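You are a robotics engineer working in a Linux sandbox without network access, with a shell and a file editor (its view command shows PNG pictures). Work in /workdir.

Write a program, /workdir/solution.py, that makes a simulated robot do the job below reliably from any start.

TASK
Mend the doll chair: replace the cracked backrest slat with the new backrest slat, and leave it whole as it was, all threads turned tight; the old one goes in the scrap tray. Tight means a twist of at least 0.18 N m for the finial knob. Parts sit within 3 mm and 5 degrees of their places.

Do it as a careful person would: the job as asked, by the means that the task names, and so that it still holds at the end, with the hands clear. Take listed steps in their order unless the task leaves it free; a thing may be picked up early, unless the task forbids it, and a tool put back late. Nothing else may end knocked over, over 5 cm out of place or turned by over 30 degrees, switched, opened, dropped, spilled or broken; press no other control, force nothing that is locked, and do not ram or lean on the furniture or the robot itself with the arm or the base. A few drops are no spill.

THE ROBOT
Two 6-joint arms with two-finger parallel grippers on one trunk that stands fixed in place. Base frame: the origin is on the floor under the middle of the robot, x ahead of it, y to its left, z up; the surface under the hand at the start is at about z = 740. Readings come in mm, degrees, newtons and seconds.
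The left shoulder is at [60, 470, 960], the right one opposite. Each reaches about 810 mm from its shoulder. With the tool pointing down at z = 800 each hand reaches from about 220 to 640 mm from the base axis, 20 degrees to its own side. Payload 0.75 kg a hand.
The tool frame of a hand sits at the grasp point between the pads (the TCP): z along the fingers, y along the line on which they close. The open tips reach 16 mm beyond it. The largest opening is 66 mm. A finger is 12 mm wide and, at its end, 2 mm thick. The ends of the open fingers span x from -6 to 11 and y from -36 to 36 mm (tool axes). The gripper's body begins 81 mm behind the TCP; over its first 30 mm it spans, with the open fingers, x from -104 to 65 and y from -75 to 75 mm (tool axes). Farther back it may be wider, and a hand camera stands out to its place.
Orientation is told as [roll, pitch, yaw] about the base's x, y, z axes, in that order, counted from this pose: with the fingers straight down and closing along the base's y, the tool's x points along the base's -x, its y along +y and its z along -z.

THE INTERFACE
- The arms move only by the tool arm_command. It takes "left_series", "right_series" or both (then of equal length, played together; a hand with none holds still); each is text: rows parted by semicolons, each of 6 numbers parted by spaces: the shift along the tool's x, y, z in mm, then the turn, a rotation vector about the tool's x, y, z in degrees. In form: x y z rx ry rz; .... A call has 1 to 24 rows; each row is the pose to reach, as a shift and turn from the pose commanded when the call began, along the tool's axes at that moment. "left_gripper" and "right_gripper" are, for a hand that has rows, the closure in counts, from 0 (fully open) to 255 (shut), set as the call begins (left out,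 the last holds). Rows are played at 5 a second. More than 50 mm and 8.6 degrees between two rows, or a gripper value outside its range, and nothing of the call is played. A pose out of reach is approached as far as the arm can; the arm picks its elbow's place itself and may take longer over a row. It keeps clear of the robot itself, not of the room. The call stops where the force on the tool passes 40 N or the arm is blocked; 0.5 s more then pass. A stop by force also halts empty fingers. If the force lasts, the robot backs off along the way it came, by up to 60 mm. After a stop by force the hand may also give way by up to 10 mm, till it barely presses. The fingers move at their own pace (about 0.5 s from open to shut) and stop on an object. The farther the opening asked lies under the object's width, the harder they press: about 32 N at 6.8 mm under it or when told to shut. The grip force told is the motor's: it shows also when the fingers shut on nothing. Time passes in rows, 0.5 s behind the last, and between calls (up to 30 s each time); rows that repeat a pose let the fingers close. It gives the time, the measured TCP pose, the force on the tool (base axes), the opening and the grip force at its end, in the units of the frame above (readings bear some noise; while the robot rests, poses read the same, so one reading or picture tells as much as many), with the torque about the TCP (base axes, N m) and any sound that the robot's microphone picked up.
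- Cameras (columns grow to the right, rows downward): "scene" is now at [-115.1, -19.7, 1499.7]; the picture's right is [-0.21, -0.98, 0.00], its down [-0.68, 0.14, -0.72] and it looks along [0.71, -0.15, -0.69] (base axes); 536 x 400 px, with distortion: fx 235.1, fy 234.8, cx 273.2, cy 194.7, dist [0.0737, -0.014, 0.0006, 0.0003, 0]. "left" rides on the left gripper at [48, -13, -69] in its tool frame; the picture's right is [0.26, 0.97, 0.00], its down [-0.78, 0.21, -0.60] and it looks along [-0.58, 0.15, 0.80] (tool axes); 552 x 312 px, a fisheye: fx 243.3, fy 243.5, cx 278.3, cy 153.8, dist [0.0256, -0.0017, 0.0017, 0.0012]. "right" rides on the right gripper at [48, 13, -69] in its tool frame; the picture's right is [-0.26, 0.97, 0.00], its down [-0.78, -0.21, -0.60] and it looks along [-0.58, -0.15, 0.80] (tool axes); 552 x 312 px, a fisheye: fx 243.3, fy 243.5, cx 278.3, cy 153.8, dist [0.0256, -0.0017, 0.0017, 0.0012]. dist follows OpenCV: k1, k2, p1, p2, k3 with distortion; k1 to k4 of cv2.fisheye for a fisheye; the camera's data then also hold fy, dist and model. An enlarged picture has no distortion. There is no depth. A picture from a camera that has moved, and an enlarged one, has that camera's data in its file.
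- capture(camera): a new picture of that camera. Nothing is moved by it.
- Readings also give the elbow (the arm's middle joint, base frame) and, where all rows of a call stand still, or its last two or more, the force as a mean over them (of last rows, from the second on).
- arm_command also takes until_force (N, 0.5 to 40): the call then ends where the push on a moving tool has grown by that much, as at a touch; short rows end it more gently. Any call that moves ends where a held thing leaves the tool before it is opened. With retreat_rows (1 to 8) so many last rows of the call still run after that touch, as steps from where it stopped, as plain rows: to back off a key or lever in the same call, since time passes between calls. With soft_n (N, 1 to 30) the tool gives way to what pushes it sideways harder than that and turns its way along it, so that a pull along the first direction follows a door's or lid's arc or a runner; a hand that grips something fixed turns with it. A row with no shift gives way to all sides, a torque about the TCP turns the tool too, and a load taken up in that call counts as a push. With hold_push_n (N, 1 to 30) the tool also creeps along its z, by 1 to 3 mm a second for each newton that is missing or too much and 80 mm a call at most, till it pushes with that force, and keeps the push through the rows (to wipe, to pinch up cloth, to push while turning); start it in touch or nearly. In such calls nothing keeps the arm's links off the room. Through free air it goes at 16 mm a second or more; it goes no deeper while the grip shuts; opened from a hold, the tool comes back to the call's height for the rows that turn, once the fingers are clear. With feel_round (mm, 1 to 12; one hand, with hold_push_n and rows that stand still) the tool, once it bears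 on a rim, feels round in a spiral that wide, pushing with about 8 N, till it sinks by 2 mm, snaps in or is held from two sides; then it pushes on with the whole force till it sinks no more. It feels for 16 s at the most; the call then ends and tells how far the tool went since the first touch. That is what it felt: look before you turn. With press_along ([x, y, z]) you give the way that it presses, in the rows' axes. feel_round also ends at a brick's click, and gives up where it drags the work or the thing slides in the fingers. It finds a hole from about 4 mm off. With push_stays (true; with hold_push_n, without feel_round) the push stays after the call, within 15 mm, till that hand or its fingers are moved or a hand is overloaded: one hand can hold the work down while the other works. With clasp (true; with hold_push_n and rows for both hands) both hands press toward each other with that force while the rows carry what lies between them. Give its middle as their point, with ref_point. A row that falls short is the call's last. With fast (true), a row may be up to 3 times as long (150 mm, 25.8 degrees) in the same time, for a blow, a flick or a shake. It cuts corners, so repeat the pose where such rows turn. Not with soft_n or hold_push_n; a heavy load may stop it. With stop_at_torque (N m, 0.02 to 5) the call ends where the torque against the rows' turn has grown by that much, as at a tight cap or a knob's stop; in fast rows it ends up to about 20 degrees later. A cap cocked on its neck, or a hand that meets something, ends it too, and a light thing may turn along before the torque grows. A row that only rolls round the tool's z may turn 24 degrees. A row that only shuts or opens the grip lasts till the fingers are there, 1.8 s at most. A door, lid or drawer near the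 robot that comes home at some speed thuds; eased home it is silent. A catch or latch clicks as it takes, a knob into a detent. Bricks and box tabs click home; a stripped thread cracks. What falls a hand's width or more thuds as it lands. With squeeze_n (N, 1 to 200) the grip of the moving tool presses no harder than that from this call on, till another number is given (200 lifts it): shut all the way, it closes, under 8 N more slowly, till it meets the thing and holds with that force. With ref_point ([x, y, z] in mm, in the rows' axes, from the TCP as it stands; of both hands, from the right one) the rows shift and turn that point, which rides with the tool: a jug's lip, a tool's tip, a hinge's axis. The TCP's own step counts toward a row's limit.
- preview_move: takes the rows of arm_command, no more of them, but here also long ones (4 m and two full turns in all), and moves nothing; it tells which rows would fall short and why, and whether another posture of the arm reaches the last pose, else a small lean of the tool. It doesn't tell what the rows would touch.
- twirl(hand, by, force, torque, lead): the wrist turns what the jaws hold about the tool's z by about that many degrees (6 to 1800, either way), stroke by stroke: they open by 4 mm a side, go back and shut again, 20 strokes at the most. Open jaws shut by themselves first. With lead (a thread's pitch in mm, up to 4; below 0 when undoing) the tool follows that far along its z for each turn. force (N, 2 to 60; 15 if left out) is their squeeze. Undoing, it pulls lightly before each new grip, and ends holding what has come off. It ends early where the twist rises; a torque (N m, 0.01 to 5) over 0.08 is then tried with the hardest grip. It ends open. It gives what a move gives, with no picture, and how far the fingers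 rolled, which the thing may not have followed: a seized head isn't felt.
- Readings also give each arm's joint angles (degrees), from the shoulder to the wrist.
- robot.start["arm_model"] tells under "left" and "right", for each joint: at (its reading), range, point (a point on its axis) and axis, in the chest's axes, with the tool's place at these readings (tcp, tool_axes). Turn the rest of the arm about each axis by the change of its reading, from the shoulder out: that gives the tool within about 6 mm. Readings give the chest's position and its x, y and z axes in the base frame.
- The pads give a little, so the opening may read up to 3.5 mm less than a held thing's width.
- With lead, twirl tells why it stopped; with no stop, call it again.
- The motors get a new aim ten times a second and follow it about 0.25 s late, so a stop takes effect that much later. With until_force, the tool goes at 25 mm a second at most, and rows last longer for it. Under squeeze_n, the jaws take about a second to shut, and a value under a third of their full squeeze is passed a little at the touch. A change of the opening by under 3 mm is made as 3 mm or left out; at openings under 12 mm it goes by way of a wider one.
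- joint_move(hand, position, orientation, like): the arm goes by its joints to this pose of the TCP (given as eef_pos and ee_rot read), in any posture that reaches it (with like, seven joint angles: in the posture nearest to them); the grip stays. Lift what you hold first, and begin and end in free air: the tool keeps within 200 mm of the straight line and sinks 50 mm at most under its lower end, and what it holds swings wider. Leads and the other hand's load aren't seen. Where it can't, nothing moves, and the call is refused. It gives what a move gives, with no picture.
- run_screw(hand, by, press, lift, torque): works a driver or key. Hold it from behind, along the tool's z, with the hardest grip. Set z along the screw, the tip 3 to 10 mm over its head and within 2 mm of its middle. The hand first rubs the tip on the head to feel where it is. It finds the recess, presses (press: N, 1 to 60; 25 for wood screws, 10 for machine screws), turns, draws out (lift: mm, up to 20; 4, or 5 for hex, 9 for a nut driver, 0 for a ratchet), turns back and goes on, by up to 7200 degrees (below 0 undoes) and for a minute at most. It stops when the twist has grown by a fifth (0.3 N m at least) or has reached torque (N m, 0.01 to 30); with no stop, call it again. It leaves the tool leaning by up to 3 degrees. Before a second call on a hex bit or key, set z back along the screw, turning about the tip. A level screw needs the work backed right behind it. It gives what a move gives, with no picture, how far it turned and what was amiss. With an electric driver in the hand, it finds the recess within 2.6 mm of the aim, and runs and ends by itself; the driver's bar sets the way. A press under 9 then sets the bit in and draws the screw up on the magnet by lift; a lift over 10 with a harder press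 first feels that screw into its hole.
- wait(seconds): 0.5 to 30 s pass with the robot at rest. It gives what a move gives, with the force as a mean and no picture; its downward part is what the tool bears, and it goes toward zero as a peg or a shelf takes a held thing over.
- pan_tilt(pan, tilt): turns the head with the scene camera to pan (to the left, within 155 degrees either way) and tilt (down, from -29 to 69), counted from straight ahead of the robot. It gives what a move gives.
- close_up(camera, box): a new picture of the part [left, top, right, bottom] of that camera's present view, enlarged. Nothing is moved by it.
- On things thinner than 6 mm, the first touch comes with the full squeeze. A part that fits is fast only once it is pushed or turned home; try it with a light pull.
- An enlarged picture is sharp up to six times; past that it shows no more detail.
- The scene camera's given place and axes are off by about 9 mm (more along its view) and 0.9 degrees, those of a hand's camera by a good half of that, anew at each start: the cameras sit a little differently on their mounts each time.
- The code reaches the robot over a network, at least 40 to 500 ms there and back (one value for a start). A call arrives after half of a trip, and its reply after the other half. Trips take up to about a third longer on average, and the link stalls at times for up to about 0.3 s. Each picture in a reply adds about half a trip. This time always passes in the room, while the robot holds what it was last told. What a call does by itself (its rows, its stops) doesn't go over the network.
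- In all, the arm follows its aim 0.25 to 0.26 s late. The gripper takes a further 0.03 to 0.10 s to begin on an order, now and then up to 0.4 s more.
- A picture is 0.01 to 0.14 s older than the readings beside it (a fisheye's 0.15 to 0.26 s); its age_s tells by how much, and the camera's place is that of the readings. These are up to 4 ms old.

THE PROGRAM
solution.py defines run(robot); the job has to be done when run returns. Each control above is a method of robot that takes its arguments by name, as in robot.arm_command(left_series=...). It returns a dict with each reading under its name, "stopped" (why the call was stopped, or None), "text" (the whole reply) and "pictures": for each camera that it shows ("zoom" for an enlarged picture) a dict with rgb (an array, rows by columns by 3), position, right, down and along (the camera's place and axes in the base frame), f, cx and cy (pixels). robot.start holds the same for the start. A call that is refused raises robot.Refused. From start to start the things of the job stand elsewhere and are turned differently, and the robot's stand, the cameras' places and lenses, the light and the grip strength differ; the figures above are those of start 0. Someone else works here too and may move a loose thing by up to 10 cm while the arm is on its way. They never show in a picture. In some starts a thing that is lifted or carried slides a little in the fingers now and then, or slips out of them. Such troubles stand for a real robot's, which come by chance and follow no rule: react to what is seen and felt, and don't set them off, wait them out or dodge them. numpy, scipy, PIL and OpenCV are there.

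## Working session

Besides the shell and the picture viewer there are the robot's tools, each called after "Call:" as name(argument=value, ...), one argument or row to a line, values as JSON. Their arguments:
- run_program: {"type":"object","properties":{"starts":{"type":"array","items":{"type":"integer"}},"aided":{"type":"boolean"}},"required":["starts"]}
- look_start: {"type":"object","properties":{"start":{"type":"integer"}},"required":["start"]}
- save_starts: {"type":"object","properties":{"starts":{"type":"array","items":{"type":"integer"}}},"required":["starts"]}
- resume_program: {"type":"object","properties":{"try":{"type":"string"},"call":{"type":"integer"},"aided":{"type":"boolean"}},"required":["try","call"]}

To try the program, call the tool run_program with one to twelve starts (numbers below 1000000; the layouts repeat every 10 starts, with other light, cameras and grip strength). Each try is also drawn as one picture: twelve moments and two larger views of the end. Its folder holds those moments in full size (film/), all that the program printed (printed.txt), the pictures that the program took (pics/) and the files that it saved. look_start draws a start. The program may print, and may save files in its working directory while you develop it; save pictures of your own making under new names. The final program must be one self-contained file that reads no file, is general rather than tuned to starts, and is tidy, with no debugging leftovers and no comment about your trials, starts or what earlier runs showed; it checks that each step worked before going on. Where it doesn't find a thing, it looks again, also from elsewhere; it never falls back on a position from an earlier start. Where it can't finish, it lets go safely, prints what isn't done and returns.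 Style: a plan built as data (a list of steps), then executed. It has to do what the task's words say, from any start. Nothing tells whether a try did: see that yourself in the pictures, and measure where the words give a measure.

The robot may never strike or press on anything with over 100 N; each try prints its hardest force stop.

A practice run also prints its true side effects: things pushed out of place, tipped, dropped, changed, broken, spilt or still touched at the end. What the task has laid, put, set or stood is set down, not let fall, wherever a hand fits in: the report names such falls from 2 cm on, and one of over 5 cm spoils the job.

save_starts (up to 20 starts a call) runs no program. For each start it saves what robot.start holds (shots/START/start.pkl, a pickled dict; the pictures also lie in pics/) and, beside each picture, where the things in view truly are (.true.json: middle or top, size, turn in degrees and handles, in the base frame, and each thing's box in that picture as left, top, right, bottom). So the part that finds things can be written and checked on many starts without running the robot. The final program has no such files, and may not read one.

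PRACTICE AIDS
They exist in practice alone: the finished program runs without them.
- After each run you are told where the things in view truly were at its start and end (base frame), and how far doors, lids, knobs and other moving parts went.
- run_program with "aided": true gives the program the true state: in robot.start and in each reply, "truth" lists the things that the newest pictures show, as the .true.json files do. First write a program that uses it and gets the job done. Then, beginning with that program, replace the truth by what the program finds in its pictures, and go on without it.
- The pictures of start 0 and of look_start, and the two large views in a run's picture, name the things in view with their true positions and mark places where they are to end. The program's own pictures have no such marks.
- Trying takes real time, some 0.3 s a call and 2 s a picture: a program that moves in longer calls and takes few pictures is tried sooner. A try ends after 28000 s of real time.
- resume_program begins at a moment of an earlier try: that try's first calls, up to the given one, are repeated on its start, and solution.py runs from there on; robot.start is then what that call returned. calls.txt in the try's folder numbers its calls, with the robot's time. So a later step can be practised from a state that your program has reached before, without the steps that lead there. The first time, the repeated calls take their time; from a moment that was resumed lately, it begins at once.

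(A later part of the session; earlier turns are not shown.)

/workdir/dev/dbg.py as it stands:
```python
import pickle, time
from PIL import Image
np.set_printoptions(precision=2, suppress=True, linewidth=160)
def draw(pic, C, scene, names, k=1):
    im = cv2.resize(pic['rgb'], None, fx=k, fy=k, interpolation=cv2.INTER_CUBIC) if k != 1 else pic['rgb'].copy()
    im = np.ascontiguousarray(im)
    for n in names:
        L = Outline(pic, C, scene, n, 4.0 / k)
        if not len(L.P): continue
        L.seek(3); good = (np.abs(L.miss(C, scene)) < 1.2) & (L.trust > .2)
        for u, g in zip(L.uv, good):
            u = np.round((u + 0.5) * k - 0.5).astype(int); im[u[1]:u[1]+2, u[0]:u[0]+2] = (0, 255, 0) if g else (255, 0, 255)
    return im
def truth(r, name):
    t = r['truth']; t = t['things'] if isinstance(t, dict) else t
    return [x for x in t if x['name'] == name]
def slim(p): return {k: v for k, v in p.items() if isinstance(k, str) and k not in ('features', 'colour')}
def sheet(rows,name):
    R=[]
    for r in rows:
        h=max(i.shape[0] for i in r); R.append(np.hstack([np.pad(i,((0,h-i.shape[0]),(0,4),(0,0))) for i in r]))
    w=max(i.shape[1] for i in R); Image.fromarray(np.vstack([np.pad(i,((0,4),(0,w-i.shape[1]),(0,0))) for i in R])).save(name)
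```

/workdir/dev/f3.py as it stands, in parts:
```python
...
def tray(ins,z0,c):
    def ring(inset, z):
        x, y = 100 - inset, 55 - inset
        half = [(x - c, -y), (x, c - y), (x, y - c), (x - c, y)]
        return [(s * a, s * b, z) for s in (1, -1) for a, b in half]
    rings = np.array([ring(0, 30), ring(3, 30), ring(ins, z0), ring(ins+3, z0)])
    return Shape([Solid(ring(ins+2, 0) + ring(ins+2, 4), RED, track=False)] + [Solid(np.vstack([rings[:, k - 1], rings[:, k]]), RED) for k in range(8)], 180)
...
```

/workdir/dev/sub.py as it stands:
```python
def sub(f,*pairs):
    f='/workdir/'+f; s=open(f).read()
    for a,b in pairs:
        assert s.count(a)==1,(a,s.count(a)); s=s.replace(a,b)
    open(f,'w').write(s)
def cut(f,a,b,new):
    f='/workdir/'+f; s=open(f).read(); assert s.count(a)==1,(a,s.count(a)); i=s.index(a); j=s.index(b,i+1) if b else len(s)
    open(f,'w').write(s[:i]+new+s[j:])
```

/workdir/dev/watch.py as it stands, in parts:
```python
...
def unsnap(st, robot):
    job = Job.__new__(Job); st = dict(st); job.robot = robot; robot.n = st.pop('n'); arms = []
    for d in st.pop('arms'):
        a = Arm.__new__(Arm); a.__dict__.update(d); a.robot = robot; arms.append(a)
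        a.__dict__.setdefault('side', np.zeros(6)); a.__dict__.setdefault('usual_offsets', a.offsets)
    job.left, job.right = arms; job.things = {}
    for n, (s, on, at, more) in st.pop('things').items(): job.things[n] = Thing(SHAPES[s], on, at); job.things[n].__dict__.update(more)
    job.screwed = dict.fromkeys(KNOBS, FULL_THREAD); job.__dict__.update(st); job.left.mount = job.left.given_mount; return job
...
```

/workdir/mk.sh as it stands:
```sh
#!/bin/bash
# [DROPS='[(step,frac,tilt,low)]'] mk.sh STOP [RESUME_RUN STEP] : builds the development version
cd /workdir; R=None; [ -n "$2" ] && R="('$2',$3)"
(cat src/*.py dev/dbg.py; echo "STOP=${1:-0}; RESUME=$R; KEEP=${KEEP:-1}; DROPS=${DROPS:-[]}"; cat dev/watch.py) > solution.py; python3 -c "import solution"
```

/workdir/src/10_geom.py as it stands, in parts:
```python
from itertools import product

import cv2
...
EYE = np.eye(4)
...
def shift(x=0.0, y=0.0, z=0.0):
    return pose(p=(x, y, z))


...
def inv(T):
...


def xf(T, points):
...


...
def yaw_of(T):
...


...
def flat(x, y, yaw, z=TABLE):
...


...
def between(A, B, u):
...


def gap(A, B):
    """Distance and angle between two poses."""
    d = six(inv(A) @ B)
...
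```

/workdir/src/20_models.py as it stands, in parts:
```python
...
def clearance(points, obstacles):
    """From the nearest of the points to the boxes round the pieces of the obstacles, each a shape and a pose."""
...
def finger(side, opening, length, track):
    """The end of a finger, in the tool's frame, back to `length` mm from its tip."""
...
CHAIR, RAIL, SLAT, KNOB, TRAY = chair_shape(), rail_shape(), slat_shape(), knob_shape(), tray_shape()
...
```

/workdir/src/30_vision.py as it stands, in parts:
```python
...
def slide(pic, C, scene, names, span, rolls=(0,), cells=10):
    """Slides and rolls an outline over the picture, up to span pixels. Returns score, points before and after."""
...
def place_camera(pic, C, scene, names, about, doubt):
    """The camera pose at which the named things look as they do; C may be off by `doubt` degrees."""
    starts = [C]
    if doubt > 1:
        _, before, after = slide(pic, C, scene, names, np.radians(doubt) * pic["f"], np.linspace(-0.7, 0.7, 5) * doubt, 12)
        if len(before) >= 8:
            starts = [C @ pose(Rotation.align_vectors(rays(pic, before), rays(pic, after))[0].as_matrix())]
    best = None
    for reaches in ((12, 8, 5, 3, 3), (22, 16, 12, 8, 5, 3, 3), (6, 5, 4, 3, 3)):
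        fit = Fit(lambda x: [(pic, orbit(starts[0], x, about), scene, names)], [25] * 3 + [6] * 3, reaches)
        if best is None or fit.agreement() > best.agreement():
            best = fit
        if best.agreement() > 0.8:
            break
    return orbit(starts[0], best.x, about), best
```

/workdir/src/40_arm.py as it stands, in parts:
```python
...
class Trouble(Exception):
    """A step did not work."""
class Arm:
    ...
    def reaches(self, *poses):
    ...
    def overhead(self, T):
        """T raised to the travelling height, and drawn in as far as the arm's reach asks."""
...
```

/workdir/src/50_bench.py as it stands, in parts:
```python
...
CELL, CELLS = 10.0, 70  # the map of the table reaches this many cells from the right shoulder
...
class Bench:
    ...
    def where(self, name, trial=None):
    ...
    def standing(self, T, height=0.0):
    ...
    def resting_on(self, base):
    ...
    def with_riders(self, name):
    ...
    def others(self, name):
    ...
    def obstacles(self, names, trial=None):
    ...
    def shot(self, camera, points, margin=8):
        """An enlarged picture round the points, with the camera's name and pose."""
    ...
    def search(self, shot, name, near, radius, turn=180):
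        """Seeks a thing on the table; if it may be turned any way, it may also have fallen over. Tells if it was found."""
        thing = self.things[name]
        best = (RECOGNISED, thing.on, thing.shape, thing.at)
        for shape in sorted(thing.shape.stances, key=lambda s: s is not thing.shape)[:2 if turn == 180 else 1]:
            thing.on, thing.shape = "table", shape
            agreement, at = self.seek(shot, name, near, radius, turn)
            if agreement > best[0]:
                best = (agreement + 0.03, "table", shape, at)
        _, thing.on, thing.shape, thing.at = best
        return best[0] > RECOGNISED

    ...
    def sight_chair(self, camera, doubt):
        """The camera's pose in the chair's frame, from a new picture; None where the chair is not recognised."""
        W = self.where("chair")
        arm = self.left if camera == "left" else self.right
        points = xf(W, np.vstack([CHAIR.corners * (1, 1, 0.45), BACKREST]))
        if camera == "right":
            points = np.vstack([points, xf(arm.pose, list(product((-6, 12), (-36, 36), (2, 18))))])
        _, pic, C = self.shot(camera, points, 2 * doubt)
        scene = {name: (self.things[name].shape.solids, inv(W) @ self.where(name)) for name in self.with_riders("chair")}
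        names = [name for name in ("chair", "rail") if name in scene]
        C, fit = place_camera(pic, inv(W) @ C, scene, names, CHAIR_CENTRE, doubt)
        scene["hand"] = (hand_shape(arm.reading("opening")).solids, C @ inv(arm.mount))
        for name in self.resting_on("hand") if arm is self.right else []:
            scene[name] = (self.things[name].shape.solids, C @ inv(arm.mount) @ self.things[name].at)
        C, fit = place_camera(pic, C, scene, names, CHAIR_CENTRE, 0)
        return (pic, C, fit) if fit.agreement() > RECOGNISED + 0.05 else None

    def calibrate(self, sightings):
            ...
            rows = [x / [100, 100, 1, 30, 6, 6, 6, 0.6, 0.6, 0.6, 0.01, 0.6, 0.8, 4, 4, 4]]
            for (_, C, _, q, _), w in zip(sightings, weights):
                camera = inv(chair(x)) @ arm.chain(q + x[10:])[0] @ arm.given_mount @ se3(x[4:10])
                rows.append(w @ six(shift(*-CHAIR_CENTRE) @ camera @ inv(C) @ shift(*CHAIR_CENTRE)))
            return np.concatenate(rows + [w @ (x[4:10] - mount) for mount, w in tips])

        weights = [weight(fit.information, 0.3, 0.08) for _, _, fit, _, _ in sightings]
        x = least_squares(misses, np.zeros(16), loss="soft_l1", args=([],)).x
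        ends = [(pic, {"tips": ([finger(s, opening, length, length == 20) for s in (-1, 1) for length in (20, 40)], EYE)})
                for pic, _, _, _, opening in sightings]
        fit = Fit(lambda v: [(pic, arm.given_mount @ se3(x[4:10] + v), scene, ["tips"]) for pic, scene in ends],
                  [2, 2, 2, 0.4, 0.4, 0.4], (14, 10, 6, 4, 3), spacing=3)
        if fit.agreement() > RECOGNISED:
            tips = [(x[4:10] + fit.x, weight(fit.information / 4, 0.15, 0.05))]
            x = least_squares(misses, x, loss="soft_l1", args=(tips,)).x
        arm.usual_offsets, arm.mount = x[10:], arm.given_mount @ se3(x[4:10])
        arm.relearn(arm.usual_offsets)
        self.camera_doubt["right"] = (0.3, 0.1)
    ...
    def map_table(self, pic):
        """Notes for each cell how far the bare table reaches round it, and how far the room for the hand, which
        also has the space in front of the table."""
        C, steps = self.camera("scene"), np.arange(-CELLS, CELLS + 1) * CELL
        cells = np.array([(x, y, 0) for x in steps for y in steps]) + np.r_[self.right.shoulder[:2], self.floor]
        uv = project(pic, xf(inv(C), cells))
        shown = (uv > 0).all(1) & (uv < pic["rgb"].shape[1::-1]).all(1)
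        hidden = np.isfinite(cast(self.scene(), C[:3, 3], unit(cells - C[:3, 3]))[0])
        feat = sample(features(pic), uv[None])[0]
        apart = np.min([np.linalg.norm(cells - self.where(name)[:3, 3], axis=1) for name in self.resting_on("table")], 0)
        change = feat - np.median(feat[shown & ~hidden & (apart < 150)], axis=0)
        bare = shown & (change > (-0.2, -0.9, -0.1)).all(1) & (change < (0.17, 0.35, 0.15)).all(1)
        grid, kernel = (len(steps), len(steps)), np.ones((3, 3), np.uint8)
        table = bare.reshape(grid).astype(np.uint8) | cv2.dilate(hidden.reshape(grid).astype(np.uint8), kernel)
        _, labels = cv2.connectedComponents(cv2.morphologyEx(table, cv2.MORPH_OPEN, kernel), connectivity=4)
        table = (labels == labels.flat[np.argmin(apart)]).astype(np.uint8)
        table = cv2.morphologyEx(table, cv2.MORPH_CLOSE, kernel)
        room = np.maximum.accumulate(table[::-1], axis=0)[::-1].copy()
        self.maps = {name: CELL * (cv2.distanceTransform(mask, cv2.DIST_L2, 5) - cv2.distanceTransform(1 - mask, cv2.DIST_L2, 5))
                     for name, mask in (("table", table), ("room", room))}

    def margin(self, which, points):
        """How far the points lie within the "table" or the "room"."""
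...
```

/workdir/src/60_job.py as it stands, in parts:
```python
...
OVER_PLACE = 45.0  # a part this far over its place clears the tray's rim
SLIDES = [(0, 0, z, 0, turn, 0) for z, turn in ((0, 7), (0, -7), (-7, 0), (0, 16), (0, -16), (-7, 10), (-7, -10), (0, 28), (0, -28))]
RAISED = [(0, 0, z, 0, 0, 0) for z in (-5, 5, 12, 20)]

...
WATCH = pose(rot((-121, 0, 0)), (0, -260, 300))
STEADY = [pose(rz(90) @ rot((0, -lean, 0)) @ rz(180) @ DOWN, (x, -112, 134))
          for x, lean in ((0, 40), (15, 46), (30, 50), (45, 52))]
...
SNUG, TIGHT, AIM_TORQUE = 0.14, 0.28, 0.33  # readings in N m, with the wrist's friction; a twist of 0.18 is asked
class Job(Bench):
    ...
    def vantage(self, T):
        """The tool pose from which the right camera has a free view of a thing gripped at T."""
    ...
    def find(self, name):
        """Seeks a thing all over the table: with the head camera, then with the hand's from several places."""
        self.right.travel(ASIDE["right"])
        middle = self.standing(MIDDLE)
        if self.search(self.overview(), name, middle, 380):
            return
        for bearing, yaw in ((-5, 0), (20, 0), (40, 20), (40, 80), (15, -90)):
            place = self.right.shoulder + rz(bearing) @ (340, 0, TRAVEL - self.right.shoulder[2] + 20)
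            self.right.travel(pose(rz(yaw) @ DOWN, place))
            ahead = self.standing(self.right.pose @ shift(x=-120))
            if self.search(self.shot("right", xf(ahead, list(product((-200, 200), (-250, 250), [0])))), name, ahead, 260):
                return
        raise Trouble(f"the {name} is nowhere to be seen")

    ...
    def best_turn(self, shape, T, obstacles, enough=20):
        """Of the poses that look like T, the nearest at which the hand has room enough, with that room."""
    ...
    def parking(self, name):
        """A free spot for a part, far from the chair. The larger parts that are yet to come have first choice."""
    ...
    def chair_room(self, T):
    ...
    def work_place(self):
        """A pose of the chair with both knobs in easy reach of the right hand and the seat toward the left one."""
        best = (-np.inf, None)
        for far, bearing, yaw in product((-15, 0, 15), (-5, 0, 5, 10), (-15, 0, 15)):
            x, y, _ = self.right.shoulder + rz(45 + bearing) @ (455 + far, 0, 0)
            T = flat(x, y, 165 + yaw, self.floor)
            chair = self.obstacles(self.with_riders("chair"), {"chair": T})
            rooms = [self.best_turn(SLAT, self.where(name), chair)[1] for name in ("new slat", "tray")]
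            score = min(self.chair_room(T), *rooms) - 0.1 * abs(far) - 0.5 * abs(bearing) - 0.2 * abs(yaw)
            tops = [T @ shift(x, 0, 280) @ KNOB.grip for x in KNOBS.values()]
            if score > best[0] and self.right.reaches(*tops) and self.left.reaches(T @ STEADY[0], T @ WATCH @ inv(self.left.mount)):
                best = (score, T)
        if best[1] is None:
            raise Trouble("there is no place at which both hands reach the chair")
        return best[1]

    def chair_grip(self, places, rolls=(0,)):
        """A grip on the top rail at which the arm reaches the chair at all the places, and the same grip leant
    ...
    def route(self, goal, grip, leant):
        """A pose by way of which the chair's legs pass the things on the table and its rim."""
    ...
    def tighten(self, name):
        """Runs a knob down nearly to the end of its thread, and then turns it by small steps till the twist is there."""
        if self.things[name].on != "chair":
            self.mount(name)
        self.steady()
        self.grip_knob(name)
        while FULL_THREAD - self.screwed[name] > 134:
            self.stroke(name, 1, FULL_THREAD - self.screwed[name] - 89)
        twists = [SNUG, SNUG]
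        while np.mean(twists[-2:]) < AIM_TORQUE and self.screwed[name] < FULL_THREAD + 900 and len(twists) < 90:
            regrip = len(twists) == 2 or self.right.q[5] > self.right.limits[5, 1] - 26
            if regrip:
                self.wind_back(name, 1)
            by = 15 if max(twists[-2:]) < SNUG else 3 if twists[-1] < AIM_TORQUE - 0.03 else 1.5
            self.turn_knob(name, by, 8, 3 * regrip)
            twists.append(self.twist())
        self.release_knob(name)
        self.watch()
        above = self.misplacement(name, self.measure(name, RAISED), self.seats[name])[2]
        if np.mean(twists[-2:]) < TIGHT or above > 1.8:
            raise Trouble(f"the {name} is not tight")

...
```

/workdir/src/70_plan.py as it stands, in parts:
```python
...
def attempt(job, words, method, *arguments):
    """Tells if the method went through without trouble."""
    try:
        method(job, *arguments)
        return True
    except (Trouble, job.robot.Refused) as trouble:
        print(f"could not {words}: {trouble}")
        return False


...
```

```bash
cd /workdir; cp -r src src_bak_ctx6; cat > /tmp/e1.py <<'EOF'
exec(open('/workdir/dev/sub.py').read())
sub('src/10_geom.py',('from itertools import product\n','''"""Mends the doll chair: the cracked backrest slat is exchanged for the new one and goes into the scrap tray.

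Things are found and measured by fitting their shapes to the edges in the pictures. The right hand carries and
turns the parts. The left hand lends its camera, and holds the chair down while a knob is turned.
"""
from itertools import product
'''))
sub('src/30_vision.py',('''        _, before, after = slide(pic, C, scene, names, np.radians(doubt) * pic["f"], np.linspace(-0.7, 0.7, 5) * doubt, 12)
''','''        span, rolls = np.radians(doubt) * pic["f"], np.linspace(-0.7, 0.7, 5) * doubt
        _, before, after = slide(pic, C, scene, names, span, rolls, 12)
'''))
sub('src/50_bench.py',
('''"""Seeks a thing on the table; if it may be turned any way, it may also have fallen over. Tells if it was found."""''',
 '''"""Seeks a thing on the table, and tells if it was found. If it may be turned any way, it may also lie."""'''),
('''        scene = {name: (self.things[name].shape.solids, inv(W) @ self.where(name)) for name in self.with_riders("chair")}
''','''        scene = {name: (self.things[name].shape.solids, inv(W) @ self.where(name))
                 for name in self.with_riders("chair")}
'''),
('''        ends = [(pic, {"tips": ([finger(s, opening, length, length == 20) for s in (-1, 1) for length in (20, 40)], EYE)})
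''','''        ends = [(pic, {"tips": ([finger(side, opening, mm, mm == 20) for side in (-1, 1) for mm in (20, 40)], EYE)})
'''),
('''        apart = np.min([np.linalg.norm(cells - self.where(name)[:3, 3], axis=1) for name in self.resting_on("table")], 0)
''','''        places = np.array([self.where(name)[:3, 3] for name in self.resting_on("table")])
        apart = np.linalg.norm(cells[:, None] - places, axis=2).min(1)
'''),
('''        self.maps = {name: CELL * (cv2.distanceTransform(mask, cv2.DIST_L2, 5) - cv2.distanceTransform(1 - mask, cv2.DIST_L2, 5))
                     for name, mask in (("table", table), ("room", room))}
''','''        for name, mask in (("table", table), ("room", room)):
            inward, outward = (cv2.distanceTransform(m, cv2.DIST_L2, 5) for m in (mask, 1 - mask))
            self.maps[name] = CELL * (inward - outward)
'''))
sub('src/60_job.py',
('''SLIDES = [(0, 0, z, 0, turn, 0) for z, turn in ((0, 7), (0, -7), (-7, 0), (0, 16), (0, -16), (-7, 10), (-7, -10), (0, 28), (0, -28))]
RAISED =''','''
# Where else a part may be than it is believed to be: slid in the fingers, or not down on its seat.
SLIDES = [(0, 0, z, 0, turn, 0)
          for z, turn in ((0, 7), (0, -7), (-7, 0), (0, 16), (0, -16), (-7, 10), (-7, -10), (0, 28), (0, -28))]
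RAISED ='''),
('''            if self.search(self.shot("right", xf(ahead, list(product((-200, 200), (-250, 250), [0])))), name, ahead, 260):
''','''            shot = self.shot("right", xf(ahead, list(product((-200, 200), (-250, 250), [0]))))
            if self.search(shot, name, ahead, 260):
'''),
('''            if score > best[0] and self.right.reaches(*tops) and self.left.reaches(T @ STEADY[0], T @ WATCH @ inv(self.left.mount)):
''','''            helps = [T @ STEADY[0], T @ WATCH @ inv(self.left.mount)]
            if score > best[0] and self.right.reaches(*tops) and self.left.reaches(*helps):
'''),
('''            by = 15 if max(twists[-2:]) < SNUG else 3 if twists[-1] < AIM_TORQUE - 0.03 else 1.5
''','''            by = 15 if max(twists[-2:]) < SNUG else 3 if twists[-1] < AIM_TORQUE - 0.03 else 1.5
'''))
sub('src/70_plan.py',('except (Trouble, job.robot.Refused) as trouble:','except (Trouble, job.robot.Refused, ValueError) as trouble:'))
EOF
python3 /tmp/e1.py; awk 'length>120 {print FILENAME": "FNR": "$0}' src/*.py; cat dev/off.py; ls shots | head -30; nproc
```

```text
src/60_job.py: 574:         """Runs a knob down nearly to the end of its thread, and then turns it by small steps till the twist is there."""
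exec(open('/workdir/dev/load.py').read())
STOP=0;RESUME=None;KEEP=0;DROPS=[]
import types
_src=open('/workdir/dev/watch.py').read()
exec(_src[_src.index('SHAPES = '):_src.index('_execute, _run')])
def loadv(run,k):
    st,shots,names,before=pickle.load(open(f'/workdir/runs/{run}/v{k:03d}.pkl','rb'))
    job=unsnap(st,types.SimpleNamespace()); return job,shots,names,before
def overlay(job,shots,names,at,f):
    about=xf(job.where(names[0],at),job.things[names[0]].shape.middle); sc={**job.scene(at),**job.hands()}
    return [draw(p,orbit(C,v,about),sc,names) for (_,p,C),v in zip(shots,f.x.reshape(-1,6)[len(names):])]
0
1
10
11
12
13
14
15
16
17
18
19
2
3
4
5
6
7
8
9
2
```

```bash
cd /workdir; python3 - <<'EOF'
exec(open('/workdir/dev/sub.py').read())
sub('src/60_job.py',('"""Runs a knob down nearly to the end of its thread, and then turns it by small steps till the twist is there."""','"""Runs a knob down nearly to the end of its thread, then turns it by small steps till the twist is there."""'))
EOF
cat dev/load.py
cat > dev/mc.py <<'EOF'
exec(open('/workdir/dev/off.py').read())
import sys
rng=np.random.default_rng(int(sys.argv[1])); N=int(sys.argv[2])
base=[f'/workdir/runs/034_start{s}/step03.pkl' for s in range(30,40)]
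if len(sys.argv)>3:
    for b in base:
        job=unsnap(pickle.load(open(b,'rb')),types.SimpleNamespace())
        print({n:np.r_[job.where(n)[:2,3],yaw_of(job.where(n))].round() for n in ('chair','new slat','tray')})
for i in range(N):
    b=base[i%10]; job=unsnap(pickle.load(open(b,'rb')),types.SimpleNamespace()); f=job.floor
    while True:
        C=flat(rng.uniform(410,500),rng.uniform(-125,-45),rng.uniform(-122,-50),f)
        S=flat(rng.uniform(285,370),rng.uniform(-340,-245),rng.uniform(-180,180),f)
        T=flat(rng.uniform(465,550),rng.uniform(-370,-295),rng.uniform(-180,180),f)
        if len(sys.argv)>4:
            S=flat(*S[:2,3],yaw_of(job.where('new slat'))+rng.uniform(-15,15),f); T=flat(*T[:2,3],yaw_of(job.where('tray'))+rng.uniform(-15,15),f)
        if clearance(xf(S,SLAT.skin),[(CHAIR,C),(TRAY,T)])>25 and clearance(xf(T,TRAY.skin),[(CHAIR,C)])>25 and job.margin('table',xf(T,TRAY.skin))>0 and job.margin('table',xf(S,SLAT.skin))>0 and job.margin('table',xf(C,CHAIR.skin))>0: break
    job.things['chair'].at=C; job.things['new slat'].at=S; job.things['tray'].at=T
    out=f'{i} C{np.r_[C[:2,3],yaw_of(C)].round()} S{np.r_[S[:2,3],yaw_of(S)].round()} T{np.r_[T[:2,3],yaw_of(T)].round()}'
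    t=time.time()
    try:
        goal=job.work_place(); g=job.chair_grip([C,goal],(0,4,8,12))
        if not g: raise Trouble('nogrip')
        via=job.route(goal,*g)
        way=[between(A,B,u) for A,B in ((C,via),(via,goal)) for u in np.linspace(0.1,1,10)]
        out+=f' room {job.chair_room(goal):.0f} route {min(job.chair_room(P) for P in way):.0f}'
        job.things['chair'].at=goal
        rooms=[]
        for n in list(job.to_park):
            job.things[n].on='hand'; P=job.parking(n); job.things[n].on='table'; job.things[n].at=P
            job.right.overhead(P@job.things[n].shape.grip); job.vantage(P@job.things[n].shape.grip)
        for n in job.to_park+['new slat']:
            th=job.things[n]; P,r=job.best_turn(th.shape,th.at,job.obstacles(job.others(n))); rooms.append(round(r)); job.vantage(P@th.shape.grip)
        P,r=job.best_turn(SLAT,job.standing(T,4),job.obstacles(job.with_riders('chair'))); job.vantage(P@SLAT.grip)
        out+=f' rooms {rooms} tray {r:.0f}'
        for n in job.to_park+['new slat']: job.things[n].on='chair'; job.things[n].at=job.seats[n]
        job.things['cracked slat'].on='table'; job.things['cracked slat'].at=P
        places = [shift(x, y) @ C for x, y in product(range(-30, 31, 10), repeat=2) if np.hypot(x, y) < 33]
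        places.sort(key=lambda T: 0.05 * gap(T, C)[0] - min(job.chair_room(T), 5))
        back=next((P for P in places if job.chair_grip([P, goal])),None)
        if back is None: raise Trouble('noback')
        g=job.chair_grip([goal,back],(0,4,8,12)); via=job.route(back,*g)
        way=[between(A,B,u) for A,B in ((goal,via),(via,back)) for u in np.linspace(0.1,1,10)]
        out+=f' back {gap(back,C)[0]:.0f} route {min(job.chair_room(P) for P in way):.0f}'
    except Trouble as e: out+=f' TROUBLE {e}'
    print(out,f'{time.time()-t:.0f}s',flush=True)
EOF
./mk.sh 0; (timeout 1500 python3 dev/mc.py 1 40 x > /tmp/mc1.txt 2>&1 &); sleep 100; cat /tmp/mc1.txt
```

```text
import glob
for f in sorted(glob.glob('/workdir/src/*.py'))+['/workdir/dev/dbg.py']: exec(compile(open(f).read(),f,'exec'))
{'chair': array([ 456.,  -99., -110.]), 'new slat': array([ 298., -298.,  -78.]), 'tray': array([ 524., -315.,  174.])}
{'chair': array([453., -57., -59.]), 'new slat': array([ 352., -323.,  -65.]), 'tray': array([ 517., -329., -172.])}
{'chair': array([ 464., -106.,  -81.]), 'new slat': array([ 328., -338., -104.]), 'tray': array([ 487., -370., -146.])}
{'chair': array([433., -72., -89.]), 'new slat': array([ 363., -279.,  -57.]), 'tray': array([ 540., -378.,  -35.])}
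{'chair': array([ 443.,  -72., -115.]), 'new slat': array([ 342., -319.,  -59.]), 'tray': array([ 506., -348.,   -8.])}
{'chair': array([469., -82., -87.]), 'new slat': array([ 298., -318.,  -84.]), 'tray': array([ 523., -332.,  -17.])}
{'chair': array([409., -70., -97.]), 'new slat': array([ 288., -296.,  -68.]), 'tray': array([ 473., -309., -160.])}
{'chair': array([459., -68., -68.]), 'new slat': array([ 334., -323.,  -89.]), 'tray': array([ 484., -322., -170.])}
{'chair': array([ 482., -114., -107.]), 'new slat': array([ 318., -318.,  -96.]), 'tray': array([ 486., -307.,   -8.])}
{'chair': array([401., -37., -78.]), 'new slat': array([ 287., -241., -101.]), 'tray': array([ 470., -304.,   -3.])}
0 C[ 475.  -58. -102.] S[ 303. -279.  110.] T[ 547. -359.   -6.] room 27 route 27 rooms [20, 20, 12, 20, 20] tray 20 back 0 route 32 2s
1 C[475. -73. -91.] S[ 359. -280.  112.] T[ 494. -329. -109.] room 28 route 22 rooms [20, 20, 12, 20, 20] tray 20 back 0 route 36 2s
2 C[ 500. -106. -104.] S[ 291. -316.   95.] T[ 524. -360.  -45.] room 28 route 28 rooms [20, 20, 20, 20, 20] tray 20 back 0 route 33 2s
3 C[448. -72. -89.] S[ 335. -260.   82.] T[ 496. -336.  -48.] room 27 route 18 rooms [20, 20, 12, 20, 20] tray 20 back 0 route 20 2s
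4 C[478. -77. -56.] S[ 344. -292. -152.] T[ 507. -354. -132.] room 27 route 22 rooms [20, 20, 20, 20, 20] tray 20 back 28 route 33 3s
5 C[ 456.  -62. -101.] S[ 350. -290. -126.] T[ 547. -340.  -74.] room 47 route 38 rooms [20, 20, 20, 20, 20] tray 20 back 0 route 27 2s
6 C[ 486. -115.  -69.] S[ 301. -303.  -97.] T[ 537. -341.  171.] room 47 route 30 rooms [20, 20, 12, 20, 20] tray 20 back 0 route 50 2s
7 C[ 477.  -90. -107.] S[ 362. -338.  -71.] T[ 550. -350.  126.] room 27 route 23 rooms [20, 20, 20, 20, 20] tray 20 back 0 route 32 2s
8 C[496. -61. -74.] S[ 357. -251. -172.] T[ 475. -343. -146.] room 27 route 27 rooms [20, 20, 7, 20, 20] tray 20 back 32 route 35 3s
9 C[ 464. -104. -103.] S[ 310. -331.   87.] T[ 520. -325. -168.] room 57 route 43 rooms [20, 20, 12, 20, 20] tray 0 back 0 route 55 2s
10 C[ 490. -100. -120.] S[ 355. -334. -147.] T[ 547. -313.  -58.] room 27 route 26 rooms [20, 20, 12, 20, 20] tray 20 back 0 route 32 2s
11 C[ 460.  -79. -113.] S[ 346. -287.  -28.] T[ 543. -306. -100.] room 28 route 25 rooms [20, 20, 12, 20, 20] tray 20 back 0 route 25 2s
12 C[474. -67. -64.] S[ 308. -280.  109.] T[ 540. -302.  145.] room 28 route 24 rooms [20, 20, 6, 20, 20] tray 20 back 22 route 26 2s
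13 C[494. -53. -71.] S[ 342. -272.   27.] T[ 532. -332.  -99.] room 27 route 27 rooms [20, 20, 12, 20, 20] tray 20 TROUBLE noback 3s
14 C[ 496. -107. -110.] S[ 315. -332.   54.] T[ 496. -328.  146.] room 27 route 27 rooms [20, 20, 20, 20, 20] tray 20 back 0 route 38 2s
15 C[456. -62. -50.] S[ 325. -312.   29.] T[ 497. -361.    9.] room 47 route 27 rooms [20, 20, 20, 20, 20] tray 20 back 22 route 31 3s
16 C[ 432. -101.  -53.] S[ 316. -313.   79.] T[ 476. -334.  -51.] room 37 route 17 rooms [20, 20, 20, 20, 20] tray 20 back 0 route 27 3s
17 C[459. -77. -76.] S[ 322. -256.  121.] T[ 544. -337.   83.] room 27 route 27 rooms [20, 20, 20, 20, 20] tray 20 back 0 route 34 2s
18 C[ 488. -113.  -60.] S[ 322. -314.  -56.] T[ 549. -298. -150.] room 27 route 27 rooms [20, 20, 7, 20, 20] tray 20 back 10 route 36 2s
19 C[451. -70. -60.] S[ 318. -272.   92.] T[ 472. -360.   90.] room 57 route 26 rooms [19, 19, 20, 11, 11] tray 20 back 10 route 47 6s
20 C[459. -75. -80.] S[ 291. -281.   91.] T[ 477. -325.  115.] room 27 route 27 rooms [20, 20, 7, 20, 20] tray 20 back 0 route 34 2s
21 C[487. -56. -95.] S[ 345. -259. -126.] T[ 482. -321.  -84.] room 28 route 28 rooms [20, 20, 12, 20, 20] tray 20 back 10 route 25 2s
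22 C[445. -65. -76.] S[ 333. -275.  -65.] T[ 538. -339. -127.] room 28 route 16 rooms [20, 20, 6, 20, 20] tray 20 back 0 route 18 2s
23 C[ 480. -115. -106.] S[ 318. -256.  -60.] T[ 504. -334.  -63.] room 27 route 27 rooms [20, 20, 12, 20, 20] tray 20 back 0 route 31 2s
24 C[436. -49. -75.] S[ 316. -291.   99.] T[ 532. -308.  -76.] room 27 route 26 rooms [20, 20, 20, 20, 20] tray 20 back 0 route 28 2s
25 C[431. -74. -84.] S[ 333. -320.  -65.] T[ 529. -343.   93.] room 47 route 28 rooms [20, 20, 20, 20, 20] tray 20 back 0 route 27 2s
26 C[ 414.  -49. -107.] S[ 326. -253.  -89.] T[ 484. -296.  146.] room 31 route 16 rooms [20, 20, 12, 20, 20] tray 20 back 0 route 15 2s
27 C[ 443.  -56. -100.] S[ 312. -282.  -89.] T[ 512. -312.  -77.] room 27 route 18 rooms [20, 20, 6, 20, 20] tray 20 back 0 route 18 2s
28 C[451. -59. -69.] S[ 329. -323.  -94.] T[ 525. -355.   22.] room 27 route 20 rooms [20, 20, 20, 20, 20] tray 15 back 0 route 26 2s
29 C[ 448. -109. -100.] S[ 324. -264.   56.] T[ 468. -334. -113.] room 36 route 23 rooms [20, 20, 8, 20, 20] tray 20 back 0 route 24 5s
30 C[487. -54. -82.] S[ 348. -275.  114.] T[ 489. -353.   89.] room 27 route 27 rooms [20, 20, 20, 20, 20] tray 20 back 22 route 21 4s
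31 C[ 496. -107.  -81.] S[ 331. -305.   90.] T[ 476. -342.  -25.] room 28 route 28 rooms [20, 20, 12, 20, 20] tray 20 back 0 route 38 2s
32 C[484. -74. -80.] S[ 352. -249.  153.] T[ 534. -338.   96.] room 28 route 26 rooms [20, 20, 6, 20, 20] tray 20 back 10 route 36 2s
33 C[ 431.  -53. -102.] S[ 368. -311.  -85.] T[ 494. -334. -108.] room 27 route 18 rooms [20, 20, 12, 20, 20] tray 20 back 0 route 16 2s
34 C[ 481.  -77. -107.] S[ 352. -296.  139.] T[ 522. -359.   92.] room 27 route 26 rooms [20, 20, 20, 20, 20] tray 20 back 0 route 37 3s
35 C[462. -82. -92.] S[ 341. -334.    1.] T[ 545. -355. -131.] room 47 route 27 rooms [20, 20, 20, 20, 20] tray 20 back 0 route 55 2s
36 C[447. -83. -95.] S[ 326. -276.  105.] T[ 469. -341.   43.] room 47 route 29 rooms [20, 17, 20, 20, 11] tray 20 back 0 route 29 4s
37 C[ 481. -123. -119.] S[ 329. -286.   38.] T[ 539. -303.  176.] room 27 route 27 rooms [20, 20, 6, 20, 20] tray 20 back 0 route 32 2s
38 C[440. -88. -50.] S[ 345. -335.  147.] T[ 517. -355.  -55.] room 27 route 16 rooms [20, 20, 20, 20, 20] tray 20 back 0 route 16 2s
39 C[462. -73. -92.] S[ 348. -289.  171.] T[ 538. -359. -143.] room 57 route 37 rooms [20, 20, 7, 20, 20] tray 20 back 0 route 50 2s
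```

```bash
cd /workdir; python3 - <<'EOF'
exec(open('/workdir/dev/sub.py').read())
sub('src/60_job.py',('product(range(-30, 31, 10), repeat=2) if np.hypot(x, y) < 33]','product(range(-40, 41, 10), repeat=2) if np.hypot(x, y) < 41]'))
EOF
./mk.sh 0
```

```text
(no output)
```

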